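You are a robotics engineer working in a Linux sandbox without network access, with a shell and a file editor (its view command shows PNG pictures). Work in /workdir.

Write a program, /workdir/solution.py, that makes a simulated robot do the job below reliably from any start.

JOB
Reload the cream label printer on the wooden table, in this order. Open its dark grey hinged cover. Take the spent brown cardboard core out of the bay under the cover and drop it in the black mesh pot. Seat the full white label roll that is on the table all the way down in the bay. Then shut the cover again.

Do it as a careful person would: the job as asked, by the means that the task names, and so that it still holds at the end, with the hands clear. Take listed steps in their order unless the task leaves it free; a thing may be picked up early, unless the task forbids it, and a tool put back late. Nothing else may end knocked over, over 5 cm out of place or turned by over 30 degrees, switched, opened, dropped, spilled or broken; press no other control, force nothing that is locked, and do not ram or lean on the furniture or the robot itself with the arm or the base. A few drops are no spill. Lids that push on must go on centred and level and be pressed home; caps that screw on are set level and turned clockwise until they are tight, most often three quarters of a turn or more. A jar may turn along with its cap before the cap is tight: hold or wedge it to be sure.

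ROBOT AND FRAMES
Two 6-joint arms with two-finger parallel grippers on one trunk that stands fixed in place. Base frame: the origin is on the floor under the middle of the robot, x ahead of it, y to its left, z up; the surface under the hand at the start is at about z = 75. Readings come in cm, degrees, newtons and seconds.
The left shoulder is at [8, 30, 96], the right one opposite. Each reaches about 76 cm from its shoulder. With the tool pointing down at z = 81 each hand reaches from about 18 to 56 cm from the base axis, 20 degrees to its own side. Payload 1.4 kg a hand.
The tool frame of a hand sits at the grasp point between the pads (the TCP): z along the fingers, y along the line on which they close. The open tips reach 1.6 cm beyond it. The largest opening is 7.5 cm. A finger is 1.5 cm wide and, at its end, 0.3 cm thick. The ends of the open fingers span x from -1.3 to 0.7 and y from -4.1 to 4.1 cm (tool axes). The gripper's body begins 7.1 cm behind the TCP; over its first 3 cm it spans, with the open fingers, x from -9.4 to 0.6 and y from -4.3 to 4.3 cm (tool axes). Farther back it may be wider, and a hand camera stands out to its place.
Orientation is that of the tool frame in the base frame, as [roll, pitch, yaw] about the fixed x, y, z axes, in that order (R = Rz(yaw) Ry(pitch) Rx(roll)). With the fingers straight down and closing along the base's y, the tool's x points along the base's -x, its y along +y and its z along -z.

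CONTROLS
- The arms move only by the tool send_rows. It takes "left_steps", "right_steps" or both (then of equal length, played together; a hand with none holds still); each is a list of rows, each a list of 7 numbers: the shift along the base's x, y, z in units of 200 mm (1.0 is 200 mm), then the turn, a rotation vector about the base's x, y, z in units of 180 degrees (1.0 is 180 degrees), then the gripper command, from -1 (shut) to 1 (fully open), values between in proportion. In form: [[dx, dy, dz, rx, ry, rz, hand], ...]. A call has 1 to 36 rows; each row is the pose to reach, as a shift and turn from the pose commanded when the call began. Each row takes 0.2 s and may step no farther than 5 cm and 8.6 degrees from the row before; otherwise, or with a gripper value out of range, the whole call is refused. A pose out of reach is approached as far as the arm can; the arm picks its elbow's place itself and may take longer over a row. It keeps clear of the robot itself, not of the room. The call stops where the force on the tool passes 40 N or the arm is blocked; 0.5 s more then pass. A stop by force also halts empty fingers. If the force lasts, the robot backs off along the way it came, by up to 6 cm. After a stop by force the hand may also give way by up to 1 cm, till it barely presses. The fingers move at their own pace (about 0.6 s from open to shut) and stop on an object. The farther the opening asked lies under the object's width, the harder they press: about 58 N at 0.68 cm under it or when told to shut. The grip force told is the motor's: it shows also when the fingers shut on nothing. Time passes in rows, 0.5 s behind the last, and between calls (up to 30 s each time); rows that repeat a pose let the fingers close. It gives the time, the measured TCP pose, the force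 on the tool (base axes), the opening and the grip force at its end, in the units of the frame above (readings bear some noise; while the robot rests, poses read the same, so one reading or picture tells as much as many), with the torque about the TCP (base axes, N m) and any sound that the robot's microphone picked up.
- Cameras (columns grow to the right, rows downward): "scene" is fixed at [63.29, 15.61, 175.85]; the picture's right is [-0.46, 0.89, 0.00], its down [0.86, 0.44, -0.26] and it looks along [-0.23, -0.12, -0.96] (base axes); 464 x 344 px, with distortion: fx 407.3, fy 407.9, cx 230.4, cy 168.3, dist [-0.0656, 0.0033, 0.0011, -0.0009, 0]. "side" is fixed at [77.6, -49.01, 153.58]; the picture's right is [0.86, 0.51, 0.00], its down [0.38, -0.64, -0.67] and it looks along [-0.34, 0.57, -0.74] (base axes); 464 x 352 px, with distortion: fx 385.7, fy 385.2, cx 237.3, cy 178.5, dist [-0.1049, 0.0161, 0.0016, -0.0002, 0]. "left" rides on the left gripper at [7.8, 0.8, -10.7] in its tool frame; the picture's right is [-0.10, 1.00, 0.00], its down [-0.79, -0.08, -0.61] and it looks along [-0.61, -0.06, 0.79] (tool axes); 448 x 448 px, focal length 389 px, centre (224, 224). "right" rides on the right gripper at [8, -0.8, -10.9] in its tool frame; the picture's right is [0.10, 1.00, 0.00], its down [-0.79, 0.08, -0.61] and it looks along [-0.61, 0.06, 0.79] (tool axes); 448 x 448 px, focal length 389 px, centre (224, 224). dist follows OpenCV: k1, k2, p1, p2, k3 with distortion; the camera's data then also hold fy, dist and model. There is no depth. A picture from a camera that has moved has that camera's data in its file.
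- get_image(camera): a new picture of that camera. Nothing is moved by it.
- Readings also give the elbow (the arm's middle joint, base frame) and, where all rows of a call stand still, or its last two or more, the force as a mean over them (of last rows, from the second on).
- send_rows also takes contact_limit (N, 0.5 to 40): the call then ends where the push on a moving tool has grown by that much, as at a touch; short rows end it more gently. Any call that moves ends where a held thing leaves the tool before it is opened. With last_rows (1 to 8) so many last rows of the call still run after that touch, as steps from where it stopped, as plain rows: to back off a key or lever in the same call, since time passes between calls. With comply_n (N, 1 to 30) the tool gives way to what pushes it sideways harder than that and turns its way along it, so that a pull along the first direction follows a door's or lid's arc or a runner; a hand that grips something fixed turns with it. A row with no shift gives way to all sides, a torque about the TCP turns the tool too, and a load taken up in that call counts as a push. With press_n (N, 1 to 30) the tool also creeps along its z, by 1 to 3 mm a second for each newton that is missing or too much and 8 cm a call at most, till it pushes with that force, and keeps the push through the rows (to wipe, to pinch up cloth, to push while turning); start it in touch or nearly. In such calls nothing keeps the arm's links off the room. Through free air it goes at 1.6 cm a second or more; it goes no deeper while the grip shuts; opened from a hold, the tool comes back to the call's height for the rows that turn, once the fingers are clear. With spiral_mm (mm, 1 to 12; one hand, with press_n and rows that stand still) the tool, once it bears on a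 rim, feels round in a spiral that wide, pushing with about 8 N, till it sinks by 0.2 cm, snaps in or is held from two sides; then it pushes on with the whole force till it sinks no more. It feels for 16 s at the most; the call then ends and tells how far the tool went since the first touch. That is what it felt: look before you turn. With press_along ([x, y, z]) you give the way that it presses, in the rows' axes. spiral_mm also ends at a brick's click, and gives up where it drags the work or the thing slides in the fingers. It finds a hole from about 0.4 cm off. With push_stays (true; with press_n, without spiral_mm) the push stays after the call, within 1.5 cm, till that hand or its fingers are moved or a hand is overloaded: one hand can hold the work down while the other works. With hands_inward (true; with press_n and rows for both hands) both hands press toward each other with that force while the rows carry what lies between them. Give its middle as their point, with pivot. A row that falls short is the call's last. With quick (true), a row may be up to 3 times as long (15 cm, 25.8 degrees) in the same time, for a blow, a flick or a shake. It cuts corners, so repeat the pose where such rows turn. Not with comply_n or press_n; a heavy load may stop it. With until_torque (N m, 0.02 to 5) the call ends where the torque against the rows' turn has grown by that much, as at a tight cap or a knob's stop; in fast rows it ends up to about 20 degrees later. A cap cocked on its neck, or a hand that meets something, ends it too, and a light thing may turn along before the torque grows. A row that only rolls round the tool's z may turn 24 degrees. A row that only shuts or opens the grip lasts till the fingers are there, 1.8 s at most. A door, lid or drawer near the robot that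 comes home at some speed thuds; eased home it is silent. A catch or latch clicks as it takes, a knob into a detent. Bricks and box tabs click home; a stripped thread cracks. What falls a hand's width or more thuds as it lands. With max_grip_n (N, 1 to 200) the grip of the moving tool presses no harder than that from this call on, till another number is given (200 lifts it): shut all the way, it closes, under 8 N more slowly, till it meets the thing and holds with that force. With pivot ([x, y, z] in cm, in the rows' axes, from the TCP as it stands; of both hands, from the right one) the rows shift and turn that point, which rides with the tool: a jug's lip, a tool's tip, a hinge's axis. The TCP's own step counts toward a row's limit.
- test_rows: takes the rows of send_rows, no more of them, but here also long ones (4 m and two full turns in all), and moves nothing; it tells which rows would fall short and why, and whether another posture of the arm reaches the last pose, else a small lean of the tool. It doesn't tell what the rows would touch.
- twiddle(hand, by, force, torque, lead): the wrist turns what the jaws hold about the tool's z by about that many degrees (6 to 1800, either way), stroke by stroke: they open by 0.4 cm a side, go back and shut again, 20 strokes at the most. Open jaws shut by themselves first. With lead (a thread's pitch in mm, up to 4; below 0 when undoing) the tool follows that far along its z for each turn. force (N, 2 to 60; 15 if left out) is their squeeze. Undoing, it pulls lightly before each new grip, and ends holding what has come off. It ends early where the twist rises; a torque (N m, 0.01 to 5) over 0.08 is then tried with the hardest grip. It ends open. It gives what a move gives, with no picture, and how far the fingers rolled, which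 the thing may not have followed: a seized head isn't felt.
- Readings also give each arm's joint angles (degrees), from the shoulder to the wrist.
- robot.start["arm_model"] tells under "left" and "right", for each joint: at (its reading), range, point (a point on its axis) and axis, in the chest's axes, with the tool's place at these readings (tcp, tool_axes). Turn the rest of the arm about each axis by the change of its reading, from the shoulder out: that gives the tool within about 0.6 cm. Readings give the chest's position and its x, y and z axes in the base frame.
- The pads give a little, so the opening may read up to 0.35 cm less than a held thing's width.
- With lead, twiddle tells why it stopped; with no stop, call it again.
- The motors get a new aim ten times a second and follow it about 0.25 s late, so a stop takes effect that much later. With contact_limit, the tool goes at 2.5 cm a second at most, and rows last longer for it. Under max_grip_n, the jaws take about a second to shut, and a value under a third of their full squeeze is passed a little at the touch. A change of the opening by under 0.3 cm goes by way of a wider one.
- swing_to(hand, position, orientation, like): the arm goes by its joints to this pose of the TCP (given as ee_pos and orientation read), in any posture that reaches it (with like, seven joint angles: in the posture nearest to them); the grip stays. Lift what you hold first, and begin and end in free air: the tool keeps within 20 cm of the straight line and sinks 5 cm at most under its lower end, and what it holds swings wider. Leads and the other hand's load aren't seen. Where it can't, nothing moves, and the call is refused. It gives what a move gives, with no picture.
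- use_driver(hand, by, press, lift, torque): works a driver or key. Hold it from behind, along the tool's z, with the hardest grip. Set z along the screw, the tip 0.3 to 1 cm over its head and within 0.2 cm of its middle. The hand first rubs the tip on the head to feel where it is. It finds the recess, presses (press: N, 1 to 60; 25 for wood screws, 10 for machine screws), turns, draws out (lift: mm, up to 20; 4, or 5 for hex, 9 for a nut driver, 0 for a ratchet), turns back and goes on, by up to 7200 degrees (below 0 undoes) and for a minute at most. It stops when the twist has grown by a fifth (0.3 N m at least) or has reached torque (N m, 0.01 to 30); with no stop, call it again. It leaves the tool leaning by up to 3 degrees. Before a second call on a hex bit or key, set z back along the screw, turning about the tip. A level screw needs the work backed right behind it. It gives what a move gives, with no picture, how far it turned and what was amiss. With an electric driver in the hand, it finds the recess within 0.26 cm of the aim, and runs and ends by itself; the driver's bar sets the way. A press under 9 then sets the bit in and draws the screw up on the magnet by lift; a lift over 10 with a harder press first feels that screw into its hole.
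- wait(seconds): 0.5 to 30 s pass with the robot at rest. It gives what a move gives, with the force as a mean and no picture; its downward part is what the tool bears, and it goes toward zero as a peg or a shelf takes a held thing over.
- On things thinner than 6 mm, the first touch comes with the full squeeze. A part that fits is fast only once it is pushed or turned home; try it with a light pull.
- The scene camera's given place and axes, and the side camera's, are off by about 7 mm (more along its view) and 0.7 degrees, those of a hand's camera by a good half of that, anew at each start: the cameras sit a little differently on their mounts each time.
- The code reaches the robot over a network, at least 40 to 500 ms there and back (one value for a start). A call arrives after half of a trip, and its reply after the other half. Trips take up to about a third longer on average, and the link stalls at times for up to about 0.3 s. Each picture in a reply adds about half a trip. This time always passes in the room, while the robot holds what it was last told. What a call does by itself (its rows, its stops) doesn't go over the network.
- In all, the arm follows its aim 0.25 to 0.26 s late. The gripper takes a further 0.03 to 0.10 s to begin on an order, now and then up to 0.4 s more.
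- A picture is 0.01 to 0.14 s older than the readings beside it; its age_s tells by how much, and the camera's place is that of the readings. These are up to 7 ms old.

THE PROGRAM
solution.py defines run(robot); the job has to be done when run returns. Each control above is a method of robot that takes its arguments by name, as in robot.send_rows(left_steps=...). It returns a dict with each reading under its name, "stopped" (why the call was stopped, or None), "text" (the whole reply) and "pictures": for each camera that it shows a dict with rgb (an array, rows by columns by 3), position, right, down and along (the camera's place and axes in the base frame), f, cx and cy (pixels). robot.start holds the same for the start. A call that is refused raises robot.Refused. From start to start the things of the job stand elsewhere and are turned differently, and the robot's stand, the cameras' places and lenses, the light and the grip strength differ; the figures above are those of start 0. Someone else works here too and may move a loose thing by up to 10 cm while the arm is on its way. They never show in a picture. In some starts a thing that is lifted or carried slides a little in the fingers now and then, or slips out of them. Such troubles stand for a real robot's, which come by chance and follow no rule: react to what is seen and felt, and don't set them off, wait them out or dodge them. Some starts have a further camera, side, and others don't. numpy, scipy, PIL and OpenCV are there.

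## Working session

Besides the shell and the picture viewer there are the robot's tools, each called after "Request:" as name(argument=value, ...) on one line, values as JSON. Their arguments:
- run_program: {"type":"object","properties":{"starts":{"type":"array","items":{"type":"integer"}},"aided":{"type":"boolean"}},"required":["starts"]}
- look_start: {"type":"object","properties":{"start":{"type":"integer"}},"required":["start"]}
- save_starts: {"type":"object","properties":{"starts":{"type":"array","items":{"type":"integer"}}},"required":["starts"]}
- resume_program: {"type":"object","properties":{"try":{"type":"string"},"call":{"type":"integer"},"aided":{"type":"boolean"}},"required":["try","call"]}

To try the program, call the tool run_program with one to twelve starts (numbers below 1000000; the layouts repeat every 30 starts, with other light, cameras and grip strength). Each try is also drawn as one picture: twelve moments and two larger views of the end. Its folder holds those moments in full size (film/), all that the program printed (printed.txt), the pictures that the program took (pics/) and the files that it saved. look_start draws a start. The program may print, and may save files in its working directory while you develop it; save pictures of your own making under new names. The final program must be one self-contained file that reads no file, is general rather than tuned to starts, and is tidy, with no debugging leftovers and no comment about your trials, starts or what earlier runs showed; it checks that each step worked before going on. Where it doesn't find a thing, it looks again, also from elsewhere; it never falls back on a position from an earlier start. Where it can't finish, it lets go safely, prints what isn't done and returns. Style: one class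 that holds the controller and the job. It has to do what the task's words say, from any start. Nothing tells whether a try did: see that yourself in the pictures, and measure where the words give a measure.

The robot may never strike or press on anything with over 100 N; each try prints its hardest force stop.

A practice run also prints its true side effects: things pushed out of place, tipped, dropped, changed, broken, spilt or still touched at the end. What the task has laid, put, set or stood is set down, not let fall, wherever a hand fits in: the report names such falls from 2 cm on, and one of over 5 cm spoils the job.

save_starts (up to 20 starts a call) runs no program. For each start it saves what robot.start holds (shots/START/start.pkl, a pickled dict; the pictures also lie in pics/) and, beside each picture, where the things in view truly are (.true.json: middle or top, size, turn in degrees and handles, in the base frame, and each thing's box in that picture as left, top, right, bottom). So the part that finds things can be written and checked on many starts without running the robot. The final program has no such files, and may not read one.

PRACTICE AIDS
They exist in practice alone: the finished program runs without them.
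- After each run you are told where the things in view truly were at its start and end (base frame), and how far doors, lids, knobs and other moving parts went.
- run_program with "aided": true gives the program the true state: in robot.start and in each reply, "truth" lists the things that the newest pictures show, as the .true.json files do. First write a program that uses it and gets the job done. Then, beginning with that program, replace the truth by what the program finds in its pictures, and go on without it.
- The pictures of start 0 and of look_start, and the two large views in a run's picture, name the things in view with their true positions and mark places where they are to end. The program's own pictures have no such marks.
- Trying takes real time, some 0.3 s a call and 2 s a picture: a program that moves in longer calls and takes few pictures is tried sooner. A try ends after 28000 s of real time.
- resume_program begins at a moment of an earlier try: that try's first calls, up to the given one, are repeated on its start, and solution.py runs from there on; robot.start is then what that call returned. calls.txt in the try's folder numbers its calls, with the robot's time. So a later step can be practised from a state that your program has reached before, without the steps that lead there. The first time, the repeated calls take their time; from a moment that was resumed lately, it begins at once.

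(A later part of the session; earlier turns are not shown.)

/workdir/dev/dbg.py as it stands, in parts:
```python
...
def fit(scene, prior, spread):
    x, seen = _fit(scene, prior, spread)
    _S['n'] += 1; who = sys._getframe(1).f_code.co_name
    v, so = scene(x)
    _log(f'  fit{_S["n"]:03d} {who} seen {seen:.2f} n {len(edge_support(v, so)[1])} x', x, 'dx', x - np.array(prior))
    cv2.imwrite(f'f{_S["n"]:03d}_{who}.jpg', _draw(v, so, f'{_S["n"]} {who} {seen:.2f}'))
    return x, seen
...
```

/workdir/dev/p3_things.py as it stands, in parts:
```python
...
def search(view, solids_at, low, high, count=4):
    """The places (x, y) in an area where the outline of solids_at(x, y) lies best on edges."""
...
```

View /workdir/dev/m.png

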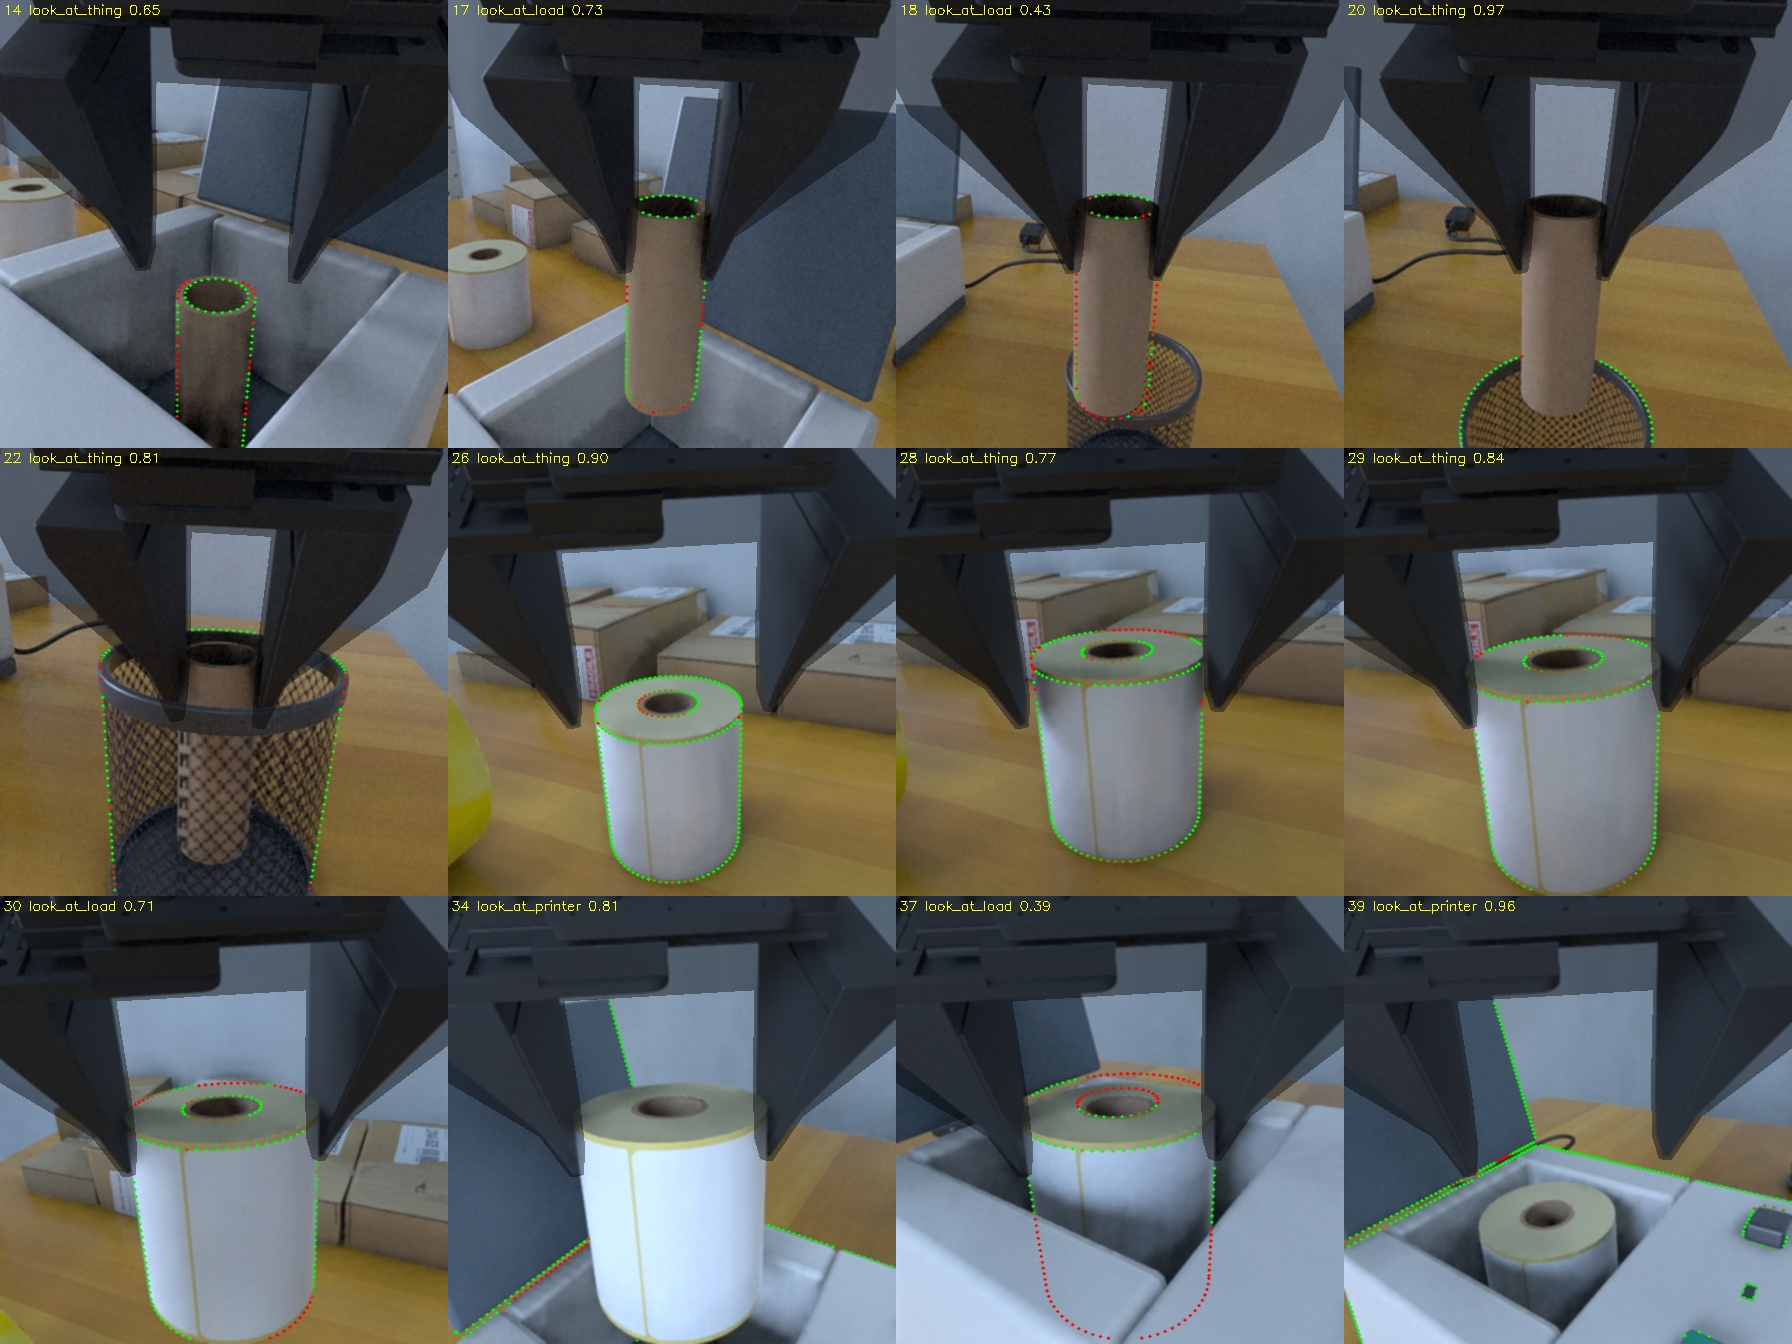

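Request:
run_program(starts=[1,2,3,4,5,6], aided=true)

```text
start 1: the program ran to its end; ended at 216 s after 122 calls; force stops 0; side effects: none; picture: runs/010_start1/film.png
truly, at the start (base frame, cm): label printer lid middle [53.1, 8.0, 85.9], turned to -0.0 degrees (shut 0.0, open 105.0); pen pot middle [58.0, -11.6, 79.9], turned 152.0 degrees; label roll middle [41.2, 36.8, 79.0], turned 7.0 degrees; print button middle [43.4, 12.2, 85.6], slid to -0.0 (shut 0.0, open 0.3); packing tape roll middle [49.9, 46.1, 81.0], turned -89.0 degrees; label printer middle [45.2, 8.0, 80.2], turned -90.0 degrees; printer power switch middle [43.4, 3.6, 85.6], turned to 12.0 degrees (shut -12.0, open 12.0); label printer cord middle [68.3, -4.9, 78.5]; gashed adapter box lid middle [83.6, 24.9, 79.8], turned to -0.0 degrees (shut 0.0, open 170.0)
truly, at the end (base frame, cm): label printer lid middle [53.1, 8.0, 85.9], turned to -0.0 degrees (shut 0.0, open 105.0); spent label core middle [59.1, -11.1, 79.4], turned -119.0 degrees; pen pot middle [57.9, -11.6, 79.9], turned 153.0 degrees; label roll middle [53.7, 7.2, 81.0], turned -48.0 degrees; packing tape roll middle [49.9, 46.1, 81.0], turned -89.0 degrees; print button middle [43.4, 12.2, 85.6], slid to -0.0 (shut 0.0, open 0.3)
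truly, parts that move: label printer lid turns from 0 (shut) to 105 (open) degrees: -0 at the start, -0 to 105 on the way, -0 at the end; print button slides from 0 (shut) to 3 (open) mm: -0 at the start, -0 to -0 on the way, -0 at the end; printer power switch turns from -12 (shut) to 12 (open) degrees: 12 at the start, 12 to 12 on the way, 12 at the end; gashed adapter box lid turns from 0 (shut) to 170 (open) degrees: -0 at the start, -0 to -0 on the way, -0 at the end; flat adapter box lid turns from 0 (shut) to 170 (open) degrees: -0 at the start, -0 to -0 on the way, -0 at the end; free end of the packing tape roll turns from -10 (shut) to 178 (open) degrees: 0 at the start, 0 to 0 on the way, 0 at the end; long box lid turns from 0 (shut) to 170 (open) degrees: -0 at the start, -0 to -0 on the way, -0 at the end
c113 ['<module>', 'shut_cover'] None ['heard: click']
The printer is reloaded and its cover is shut.

start 2: the program ran to its end; ended at 196 s after 128 calls; force stops 0; side effects: none; picture: runs/010_start2/film.png
truly, at the start (base frame, cm): label printer lid middle [53.1, 3.0, 85.9], turned to -0.0 degrees (shut 0.0, open 105.0); pen pot middle [44.3, -11.7, 79.9], turned 15.0 degrees; label roll middle [57.4, 24.1, 79.0], turned 8.0 degrees; packing tape roll middle [49.9, 41.1, 81.0], turned -89.0 degrees; print button middle [43.4, 7.2, 85.6], slid to -0.0 (shut 0.0, open 0.3); label printer middle [45.2, 3.0, 80.2], turned -90.0 degrees; printer power switch middle [43.4, -1.4, 85.6], turned to 12.0 degrees (shut -12.0, open 12.0); label printer cord middle [68.3, -9.9, 78.5]; flat adapter box lid middle [83.7, 31.6, 79.8], turned to -0.0 degrees (shut 0.0, open 170.0)
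truly, at the end (base frame, cm): label printer lid middle [53.1, 3.0, 85.9], turned to -0.0 degrees (shut 0.0, open 105.0); spent label core middle [45.3, -11.1, 79.4], turned -99.0 degrees; pen pot middle [44.3, -11.7, 79.9], turned 15.0 degrees; label roll middle [53.7, 2.0, 81.0], turned -30.0 degrees; packing tape roll middle [49.9, 41.1, 81.0], turned -89.0 degrees
truly, parts that move: label printer lid turns from 0 (shut) to 105 (open) degrees: -0 at the start, -0 to 102.5 on the way, -0 at the end; print button slides from 0 (shut) to 3 (open) mm: -0 at the start, -0 to -0 on the way, -0 at the end; printer power switch turns from -12 (shut) to 12 (open) degrees: 12 at the start, 12 to 12 on the way, 12 at the end; flat adapter box lid turns from 0 (shut) to 170 (open) degrees: -0 at the start, -0 to -0 on the way, -0 at the end; gashed adapter box lid turns from 0 (shut) to 170 (open) degrees: -0 at the start, -0 to -0 on the way, -0 at the end; long box lid turns from 0 (shut) to 170 (open) degrees: -0 at the start, -0 to -0 on the way, -0 at the end
c119 ['<module>', 'shut_cover'] None ['heard: click']
The printer is reloaded and its cover is shut.

start 3: the program ran to its end; ended at 217 s after 131 calls; force stops 0; side effects: none; picture: runs/010_start3/film.png
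truly, at the start (base frame, cm): label printer lid middle [53.1, 3.0, 85.9], turned to -0.0 degrees (shut 0.0, open 105.0); pen pot middle [53.3, -22.6, 79.9], turned 20.0 degrees; label roll middle [40.5, 23.1, 79.0], turned -159.0 degrees; packing tape roll middle [49.9, 41.1, 81.0], turned -89.0 degrees; print button middle [43.4, 7.2, 85.6], slid to -0.0 (shut 0.0, open 0.3); printer power switch middle [43.4, -1.4, 85.6], turned to 12.0 degrees (shut -12.0, open 12.0); label printer middle [45.2, 3.0, 80.2], turned -90.0 degrees; label printer cord middle [68.3, -9.9, 78.5]; flat adapter box lid middle [83.7, 31.6, 79.8], turned to -0.0 degrees (shut 0.0, open 170.0)
truly, at the end (base frame, cm): label printer lid middle [53.1, 3.0, 85.9], turned to -0.0 degrees (shut 0.0, open 105.0); spent label core middle [53.9, -22.6, 79.4], turned -117.0 degrees; pen pot middle [53.3, -22.6, 79.9], turned 20.0 degrees; label roll middle [53.9, 1.9, 81.0], turned 165.0 degrees; packing tape roll middle [49.9, 41.1, 81.0], turned -89.0 degrees; free end of the full spare tape roll middle [32.4, 84.0, 98.4], turned to 0.0 degrees (shut -10.0, open 178.0); full spare tape roll middle [31.0, 90.0, 98.4], turned -90.0 degrees
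truly, parts that move: label printer lid turns from 0 (shut) to 105 (open) degrees: -0 at the start, -0 to 105 on the way, -0 at the end; print button slides from 0 (shut) to 3 (open) mm: -0 at the start, -0 to -0 on the way, -0 at the end; printer power switch turns from -12 (shut) to 12 (open) degrees: 12 at the start, 12 to 12 on the way, 12 at the end; flat adapter box lid turns from 0 (shut) to 170 (open) degrees: -0 at the start, -0 to -0 on the way, -0 at the end; free end of the full spare tape roll turns from -10 (shut) to 178 (open) degrees: 0 at the start, 0 to 0 on the way, 0 at the end; gashed adapter box lid turns from 0 (shut) to 170 (open) degrees: -0 at the start, -0 to -0 on the way, -0 at the end; long box lid turns from 0 (shut) to 170 (open) degrees: -0 at the start, -0 to -0 on the way, -0 at the end
c122 ['<module>', 'shut_cover'] None ['heard: click']
The printer is reloaded and its cover is shut.

start 4: the program ran to its end; ended at 192 s after 125 calls; force stops 0; side effects: none; picture: runs/010_start4/film.png
truly, at the start (base frame, cm): label printer lid middle [48.1, 3.0, 85.9], turned to -0.0 degrees (shut 0.0, open 105.0); pen pot middle [45.0, -15.5, 79.9], turned 17.0 degrees; label roll middle [38.8, 28.8, 79.0], turned -156.0 degrees; packing tape roll middle [44.9, 41.1, 81.0], turned -89.0 degrees; print button middle [38.4, 7.2, 85.6], slid to -0.0 (shut 0.0, open 0.3); label printer middle [40.2, 3.0, 80.2], turned -90.0 degrees; printer power switch middle [38.4, -1.4, 85.6], turned to 12.0 degrees (shut -12.0, open 12.0); label printer cord middle [63.3, -9.9, 78.5]; flat adapter box lid middle [78.7, 31.6, 79.8], turned to -0.0 degrees (shut 0.0, open 170.0); flat adapter box middle [78.7, 31.2, 77.4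], turned -92.0 degrees; gashed adapter box lid middle [78.6, 19.9, 79.8], turned to -0.0 degrees (shut 0.0, open 170.0); gashed adapter box middle [78.6, 19.5, 77.4], turned -92.0 degrees; long box lid middle [79.6, 45.4, 82.9], turned to -0.0 degrees (shut 0.0, open 170.0); small flat box lid middle [71.3, 58.1, 78.4], turned to -0.0 degrees (shut 0.0, open 170.0); label printer plug middle [74.7, -4.9, 77.1], turned -86.0 degrees; small flat box middle [71.7, 58.1, 76.7], turned -90.0 degrees
truly, at the end (base frame, cm): label printer lid middle [48.1, 3.0, 85.9], turned to -0.0 degrees (shut 0.0, open 105.0); spent label core middle [45.5, -15.1, 79.4], turned -89.0 degrees; pen pot middle [45.0, -15.5, 79.9], turned 17.0 degrees; label roll middle [48.7, 2.1, 81.0], turned 159.0 degrees; packing tape roll middle [44.9, 41.1, 81.0], turned -89.0 degrees
truly, parts that move: label printer lid turns from 0 (shut) to 105 (open) degrees: -0 at the start, -0 to 101.5 on the way, -0 at the end; print button slides from 0 (shut) to 3 (open) mm: -0 at the start, -0 to -0 on the way, -0 at the end; printer power switch turns from -12 (shut) to 12 (open) degrees: 12 at the start, 12 to 12 on the way, 12 at the end; flat adapter box lid turns from 0 (shut) to 170 (open) degrees: -0 at the start, -0 to -0 on the way, -0 at the end; gashed adapter box lid turns from 0 (shut) to 170 (open) degrees: -0 at the start, -0 to -0 on the way, -0 at the end; long box lid turns from 0 (shut) to 170 (open) degrees: -0 at the start, -0 to -0 on the way, -0 at the end; small flat box lid turns from 0 (shut) to 170 (open) degrees: -0 at the start, -0 to -0 on the way, -0 at the end
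c116 ['<module>', 'shut_cover'] None ['heard: click']
The printer is reloaded and its cover is shut.

start 5: the program ran to its end; ended at 247 s after 124 calls; force stops 0; side effects: none; picture: runs/010_start5/film.png
truly, at the start (base frame, cm): label printer lid middle [58.1, 3.0, 85.9], turned to -0.0 degrees (shut 0.0, open 105.0); pen pot middle [49.7, -28.8, 79.9], turned 54.0 degrees; label roll middle [45.6, 17.6, 79.0], turned -160.0 degrees; packing tape roll middle [54.9, 41.1, 81.0], turned -89.0 degrees; print button middle [48.4, 7.2, 85.6], slid to -0.0 (shut 0.0, open 0.3); printer power switch middle [48.4, -1.4, 85.6], turned to 12.0 degrees (shut -12.0, open 12.0); label printer middle [50.2, 3.0, 80.2], turned -90.0 degrees; label printer cord middle [73.3, -9.9, 78.5]
truly, at the end (base frame, cm): label printer lid middle [58.3, 3.0, 85.9], turned to -0.0 degrees (shut 0.0, open 105.0); spent label core middle [50.8, -28.8, 79.4], turned -134.0 degrees; pen pot middle [49.7, -28.8, 79.9], turned 54.0 degrees; label roll middle [59.0, 2.2, 81.0], turned 169.0 degrees; packing tape roll middle [54.9, 41.1, 81.0], turned -89.0 degrees; free end of the full spare tape roll middle [37.4, 84.0, 98.4], turned to 0.0 degrees (shut -10.0, open 178.0)
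truly, parts that move: label printer lid turns from 0 (shut) to 105 (open) degrees: -0 at the start, -0 to 104.1 on the way, -0 at the end; print button slides from 0 (shut) to 3 (open) mm: -0 at the start, -0 to -0 on the way, -0 at the end; printer power switch turns from -12 (shut) to 12 (open) degrees: 12 at the start, 12 to 12 on the way, 12 at the end; free end of the full spare tape roll turns from -10 (shut) to 178 (open) degrees: 0 at the start, 0 to 0 on the way, 0 at the end; gashed adapter box lid turns from 0 (shut) to 170 (open) degrees: -0 at the start, -0 to -0 on the way, -0 at the end; flat adapter box lid turns from 0 (shut) to 170 (open) degrees: -0 at the start, -0 to -0 on the way, -0 at the end; long box lid turns from 0 (shut) to 170 (open) degrees: -0 at the start, -0 to -0 on the way, -0 at the end
c115 ['<module>', 'shut_cover'] None ['heard: click']
The printer is reloaded and its cover is shut.

start 6: the program ran to its end; ended at 218 s after 125 calls; force stops 0; side effects: none; picture: runs/010_start6/film.png
truly, at the start (base frame, cm): label printer lid middle [53.1, 3.0, 85.9], turned to -0.0 degrees (shut 0.0, open 105.0); pen pot middle [43.4, -16.8, 79.9], turned 127.0 degrees; label roll middle [41.2, 25.5, 79.0], turned 158.0 degrees; packing tape roll middle [49.9, 41.1, 81.0], turned -89.0 degrees; print button middle [43.4, 7.2, 85.6], slid to -0.0 (shut 0.0, open 0.3); printer power switch middle [43.4, -1.4, 85.6], turned to 12.0 degrees (shut -12.0, open 12.0); label printer middle [45.2, 3.0, 80.2], turned -90.0 degrees; label printer cord middle [68.3, -9.9, 78.5]; flat adapter box lid middle [83.7, 31.6, 79.8], turned to -0.0 degrees (shut 0.0, open 170.0)
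truly, at the end (base frame, cm): label printer lid middle [53.1, 3.0, 85.9], turned to -0.0 degrees (shut 0.0, open 105.0); spent label core middle [43.8, -16.5, 79.4], turned -94.0 degrees; pen pot middle [43.3, -16.8, 79.9], turned 127.0 degrees; label roll middle [53.6, 2.6, 81.0], turned 112.0 degrees; packing tape roll middle [49.9, 41.1, 81.0], turned -89.0 degrees; free end of the full spare tape roll middle [32.4, 84.0, 98.4], turned to 0.0 degrees (shut -10.0, open 178.0)
truly, parts that move: label printer lid turns from 0 (shut) to 105 (open) degrees: -0 at the start, -0 to 105 on the way, -0 at the end; print button slides from 0 (shut) to 3 (open) mm: -0 at the start, -0 to -0 on the way, -0 at the end; printer power switch turns from -12 (shut) to 12 (open) degrees: 12 at the start, 12 to 12 on the way, 12 at the end; flat adapter box lid turns from 0 (shut) to 170 (open) degrees: -0 at the start, -0 to -0 on the way, -0 at the end; free end of the full spare tape roll turns from -10 (shut) to 178 (open) degrees: 0 at the start, 0 to 0 on the way, 0 at the end; gashed adapter box lid turns from 0 (shut) to 170 (open) degrees: -0 at the start, -0 to -0 on the way, -0 at the end; long box lid turns from 0 (shut) to 170 (open) degrees: -0 at the start, -0 to -0 on the way, -0 at the end
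c116 ['<module>', 'shut_cover'] None ['heard: click']
The printer is reloaded and its cover is shut.
```

```bash
cd /workdir/dev; cat > summ2.py <<'E'
import sys,re,glob
for d in sys.argv[1:]:
    L=open(d+'/log.txt').read().split('\n')
    low=[];ev=[];last={};pend=[];maxF=(0,'')
    for l in L:
        m=re.match(r'\s+fit(\d+) (\w+) seen ([\d.]+)',l)
        if m and m[2] not in('find_standing',) and float(m[3])<.7: low.append(f'{int(m[1])}{m[2][8:12]}:{m[3]}')
        m=re.match(r'\s+TRUTH (.*?) (\(\(.*|-?[\d.]+)$',l)
        if m: pend.append((m[1],m[2]))
        m=re.match(r'c(\d+) t[\d.]+ (\w) (\S+) .* F \[(.*?)\] o (\S+)',l)
        if m:
            F=sum(float(v)**2 for v in m[4].split(','))**.5
            if F>maxF[0]: maxF=(round(F,1),m[1],m[3])
            for k,v in pend:
                if k in last and (k in('pen pot','label printer') or (k=='label printer lid' and not re.search('cover',m[3])) or (k=='label printer lid' and 'travel' in m[3]) or (k=='label roll' and re.search('take_roll|travel|let_go',m[3])) or (k=='spent label core' and re.search('take_core|let_go|travel',m[3]))):
                    ev.append(f'c{m[1]} {m[3]} {k.split()[-1]} {last[k]}->{v}'.replace('((','(').replace(', ',','))
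                last[k]=v
            pend=[]
            if m[3]=='take/grip': ev.append(f'o{m[5]}') if not ev or ev[-1]!=f'o{m[5]}' else 0
        if l.startswith('TROUBLE'): ev.append(l)
    print(d,'maxF',maxF,'low',*low); print('    '+'\n    '.join(ev))
E
python3 summ2.py ../runs/010_*
```

```text
../runs/010_start1 maxF (14.4, '59', 'remove_core/settle') low 16thin:0.63 20load:0.47 40load:0.58
    o2.78
    c68 let_go/set_opening core (59.1,-11.2,80.7),1)->(59.1,-11.1,79.4),0)
    c69 remove_core/travel pot (58.0,-11.6,79.9),0)->(57.9,-11.6,79.9),0)
    o7.15
    c106 let_go/set_opening roll (53.9,7.2,81.1),1)->(53.9,7.3,81.0),0)
    c111 shut_cover/travel lid 105.0->103.8
    c117 shut_cover/settle printer (45.2,8.0,80.2),0)->(45.3,8.0,80.2),0)
../runs/010_start2 maxF (12.9, '32', 'push_cover_open/settle') low 14thin:0.64 15prin:0.66 16thin:0.58 17load:0.57 18load:0.45 36load:0.48
    c34 push_cover_open/travel lid 102.3->102.4
    o2.86
    c69 let_go/set_opening core (45.1,-11.2,80.8),3)->(45.4,-11.1,79.4),0)
    c70 remove_core/travel core (45.4,-11.1,79.4),0)->(45.3,-11.1,79.4),0)
    o7.25
    c112 let_go/set_opening roll (54.0,1.9,81.1),1)->(54.0,1.9,81.0),0)
    c113 <module>/load_roll lid 102.4->102.5
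    c117 shut_cover/travel lid 102.5->101.5
    c124 shut_cover/travel printer (45.2,3.0,80.2),0)->(45.3,3.0,80.2),0)
../runs/010_start3 maxF (14.0, '58', 'remove_core/carry') low 15thin:0.58 18load:0.69 19load:0.54 31load:0.68 38load:0.56
    o2.86
    c71 let_go/set_opening core (53.9,-22.6,80.6),1)->(53.9,-22.6,79.4),0)
    o7.23
    c113 load_roll/settle printer (45.2,3.0,80.2),0)->(45.3,3.0,80.2),0)
    c115 let_go/set_opening roll (54.0,1.9,81.1),1)->(54.0,1.9,81.0),0)
    c120 shut_cover/travel lid 105.0->103.0
../runs/010_start4 maxF (11.6, '41', 'take_core/settle') low 16thin:0.58 18thin:0.63 19load:0.59 20load:0.50 39load:0.51
    o2.83
    c67 let_go/set_opening core (45.5,-15.2,80.5),2)->(45.6,-15.1,79.4),0)
    c68 remove_core/travel core (45.6,-15.1,79.4),0)->(45.5,-15.1,79.4),0)
    o7.11
    c106 load_roll/settle lid 101.4->101.5
    c109 let_go/set_opening roll (48.9,2.1,81.1),1)->(49.0,2.1,81.0),0)
    c114 shut_cover/travel lid 101.5->100.3
    c114 shut_cover/travel roll (48.7,2.2,81.0),0)->(48.7,2.1,81.0),0)
    c114 shut_cover/travel printer (40.2,3.0,80.2),0)->(40.3,3.0,80.2),0)
../runs/010_start5 maxF (15.5, '42', 'take_core/settle') low 15thin:0.65 18load:0.69 19load:0.45 37load:0.50
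    c29 open_cover/push_cover_open printer (50.2,3.0,80.2),0)->(50.4,3.0,80.2),0)
    c32 push_cover_open/travel lid 103.6->104.0
    o2.83
    c51 take/grip lid 104.0->104.1
    o2.83
    c64 let_go/set_opening core (50.7,-28.8,80.9),2)->(50.7,-28.8,80.8),2)
    c64 let_go/set_opening core (50.7,-28.8,80.8),2)->(50.9,-28.7,79.4),0)
    c65 remove_core/travel core (50.9,-28.7,79.4),0)->(50.8,-28.8,79.4),0)
    o7.27
    c108 let_go/set_opening roll (59.1,2.2,81.1),1)->(59.1,2.2,81.0),0)
    c113 shut_cover/travel lid 104.1->102.9
../runs/010_start6 maxF (12.1, '105', 'load_roll/settle') low 17thin:0.64 19thin:0.61 20load:0.57 21load:0.44 40load:0.42
    c21 lift_cover/travel lid 26.4->26.3
    o2.85
    c64 let_go/set_opening core (43.8,-16.6,80.7),1)->(43.9,-16.5,79.4),0)
    c65 remove_core/travel core (43.9,-16.5,79.4),0)->(43.8,-16.5,79.4),0)
    c65 remove_core/travel pot (43.4,-16.8,79.9),0)->(43.3,-16.8,79.9),0)
    o7.25
    c105 load_roll/settle lid 103.8->105.0
    c106 load_roll/settle printer (45.2,3.0,80.2),0)->(45.3,3.0,80.2),0)
    c107 load_roll/settle printer (45.3,3.0,80.2),0)->(45.3,3.0,80.4),0)
    c108 load_roll/settle printer (45.3,3.0,80.4),0)->(45.3,3.0,80.3),0)
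    c109 let_go/set_opening roll (53.9,2.6,81.3),4)->(53.8,2.6,81.1),1)
    c109 let_go/set_opening printer (45.3,3.0,80.3),0)->(45.3,3.0,80.4),1)
    c110 <module>/load_roll printer (45.3,3.0,80.4),1)->(45.3,3.0,80.2),0)
    c114 shut_cover/travel lid 105.0->104.1
```

```bash
cd /workdir/runs/010_start6; awk '/^c9[3-9] |^c10[0-9] |^c11[0-4] /{p=1} /^c115 /{p=0} p' log.txt | cut -c1-170; ls film
```

```text
c93 t159.3 l load_roll/settle n9 [52.54, 2.87, 95.23] [179.0, 34.6, 125.8] F [-6.9, 3.6, -5.5] o 7.25 42.2 q4 58.5 lag [0. 0. 1.]
      TRUTH label roll ((53.3, 2.9, 90.7), 2)
c94 t160.5 l load_roll/settle n2 [53.08, 2.46, 95.12] [178.9, 34.7, 125.7] F [-6.8, 3.7, -5.0] o 7.25 42.1 q4 55.4 lag [ 0.42 -0.45  0.9 ]
c95 image left
  fit036 look_at_load seen 0.80 n 132 x [-0.58 -0.   -0.28 -0.03  0.07] dx [ 0.01  0.   -0.01 -0.03  0.07]
  fit037 look_at_printer seen 0.80 n 86 x [ -0.26   1.11  -0.82   2.1    3.93   2.81 104.8 ] dx [ 0.12  0.08 -0.08 -0.06  0.61 -0.75 -0.05]
      TRUTH label roll ((53.0, 2.8, 86.4), 3)
c96 t163.7 l load_roll/settle n6 [52.82, 2.3, 90.85] [179.5, 34.0, 126.5] F [5.9, -2.9, -0.3] o 7.25 42.5 q4 64.4 lag [ 0.42 -0.45  0.9 ]
      TRUTH label roll ((53.0, 2.7, 86.9), 3)
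c97 t164.9 l load_roll/settle n2 [52.83, 2.27, 91.33] [179.5, 34.0, 126.5] F [-7.1, 4.6, -4.9] o 7.25 42.1 q4 63.3 lag [ 0.55 -0.54  1.61]
      TRUTH label roll ((53.2, 2.6, 87.7), 2)
c98 t166.1 l load_roll/settle n2 [53.05, 2.19, 92.13] [179.2, 34.5, 126.3] F [-4.5, 3.5, -4.2] o 7.25 42.1 q4 61.7 lag [ 0.68 -0.61  1.95]
      TRUTH label roll ((53.2, 2.6, 87.6), 2)
c99 t167.3 l load_roll/settle n2 [53.08, 2.13, 92.04] [179.2, 34.6, 126.3] F [-1.3, 1.5, -2.4] o 7.25 42.3 q4 61.9 lag [ 0.64 -0.62  1.69]
      TRUTH label roll ((53.1, 2.6, 87.3), 3)
c100 t168.5 l load_roll/settle n2 [52.95, 2.14, 91.82] [179.4, 34.3, 126.4] F [8.2, -4.0, -0.7] o 7.25 42.2 q4 62.4 lag [ 0.58 -0.58  1.5 ]
c101 image left
  fit038 look_at_load seen 0.83 n 132 x [-0.57 -0.   -0.3   0.03  0.01] dx [ 0.01  0.   -0.02  0.03  0.01]
  fit039 look_at_printer seen 0.81 n 99 x [ -0.37   0.94  -0.76   4.04   5.28   2.95 104.69] dx [-0.11 -0.18  0.06  1.94  1.35  0.14 -0.11]
      TRUTH label roll ((52.9, 2.4, 82.4), 1)
c102 t171.5 l load_roll/settle n7 [52.85, 2.25, 86.86] [179.1, 35.8, 126.5] F [4.2, -2.6, -2.4] o 7.25 41.5 q4 74.1 lag [ 0.58 -0.58  1.5 ]
      TRUTH label roll ((53.1, 2.4, 82.6), 1)
c103 t172.8 l load_roll/settle n2 [52.98, 2.2, 87.15] [179.1, 36.0, 126.5] F [4.0, -2.5, -3.4] o 7.25 41.7 q4 73.6 lag [ 0.78 -0.52  1.77]
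c104 image left
  fit040 look_at_load seen 0.42 n 133 x [-0.53  0.01 -0.77  0.3  -4.59] dx [ 0.04  0.02 -0.47  0.3  -4.59]
  fit041 look_at_printer seen 0.76 n 42 x [ -0.51   0.84  -0.9    3.06   4.2    2.68 104.69] dx [-0.14 -0.1  -0.15 -0.98 -1.08 -0.26 -0.  ]
      TRUTH label printer lid 105.0
      TRUTH label roll ((53.4, 2.9, 81.7), 5)
c105 t176.1 l load_roll/settle n8 [53.34, 2.27, 86.01] [179.4, 31.4, 127.0] F [-10.5, 5.6, -2.1] o 7.25 42.6 q4 65.2 lag [ 0.78 -0.52  1.77]
      TRUTH label printer ((45.3, 3.0, 80.2), 0)
c106 t177.6 l load_roll/settle n4 [53.37, 2.25, 85.97] [179.4, 31.4, 127.0] F [-1.7, 0.7, 2.5] o 7.25 42.4 q4 65.2 lag [ 0.8  -0.51  0.78]
      TRUTH label roll ((53.7, 2.8, 81.5), 5)
      TRUTH label printer ((45.3, 3.0, 80.4), 0)
c107 t179.2 l load_roll/settle n4 [53.68, 2.18, 85.77] [178.8, 32.0, 126.8] F [-1.9, 0.1, 5.3] o 7.25 42.1 q4 65.7 lag [ 0.8  -0.48 -0.19]
      TRUTH label roll ((53.9, 2.6, 81.3), 4)
      TRUTH label printer ((45.3, 3.0, 80.3), 0)
c108 t180.8 l load_roll/settle n4 [53.76, 2.1, 85.46] [178.2, 33.0, 126.4] F [0.0, 1.0, 6.5] o 7.25 42.0 q4 67.6 lag [ 0.58 -0.41 -1.  ]
      TRUTH label roll ((53.8, 2.6, 81.1), 1)
      TRUTH label printer ((45.3, 3.0, 80.4), 1)
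c109 t181.9 l let_go/set_opening n2 [53.76, 2.06, 85.44] [178.1, 33.0, 126.2] F [-3.1, 1.3, 6.3] o 7.47 0.1 q4 67.7 lag [ 0.3  -0.26 -1.5 ]
      TRUTH label roll ((53.6, 2.6, 81.0), 0)
      TRUTH label printer ((45.3, 3.0, 80.2), 0)
c110 t184.9 l <module>/load_roll n11 [53.98, 1.81, 88.62] [178.2, 32.9, 126.2] F [-4.0, 2.1, -1.1] o 7.5 0.1 q4 61.1 lag [ 0.3  -0.26 -1.5 ]
c111 t186.5 l sight_printer/travel n4 [49.92, 4.05, 92.9] [178.3, 32.7, 126.3] F [5.1, -2.5, 1.1] o 7.5 0.1 q4 73.7 lag [0. 0. 0.]
c112 image left
  fit042 look_at_printer seen 0.97 n 206 x [ -0.44   0.97  -0.74   2.31   3.11   3.32 105.02] dx [ 0.07  0.12  0.16 -0.75 -1.09  0.64  0.34]
c113 t188.8 l shut_cover/set_opening n2 [49.83, 4.09, 92.8] [178.3, 32.6, 126.3] F [4.3, -2.4, 0.8] o 0.28 0.0 q4 73.9 lag [0. 0. 0.]
      TRUTH label printer lid 104.1
c114 t193.5 l shut_cover/travel n19 [65.03, 7.75, 95.47] [170.0, 78.0, 101.7] F [-0.1, 0.6, -0.9] o 0.28 0.1 q4 67.9 lag [0. 0. 0.]
      TRUTH label printer lid 13.7
00_0s.png
01_9s.png
02_22s.png
03_40s.png
04_63s.png
05_80s.png
06_99s.png
07_119s.png
08_135s.png
09_159s.png
10_189s.png
11_218s.png
```

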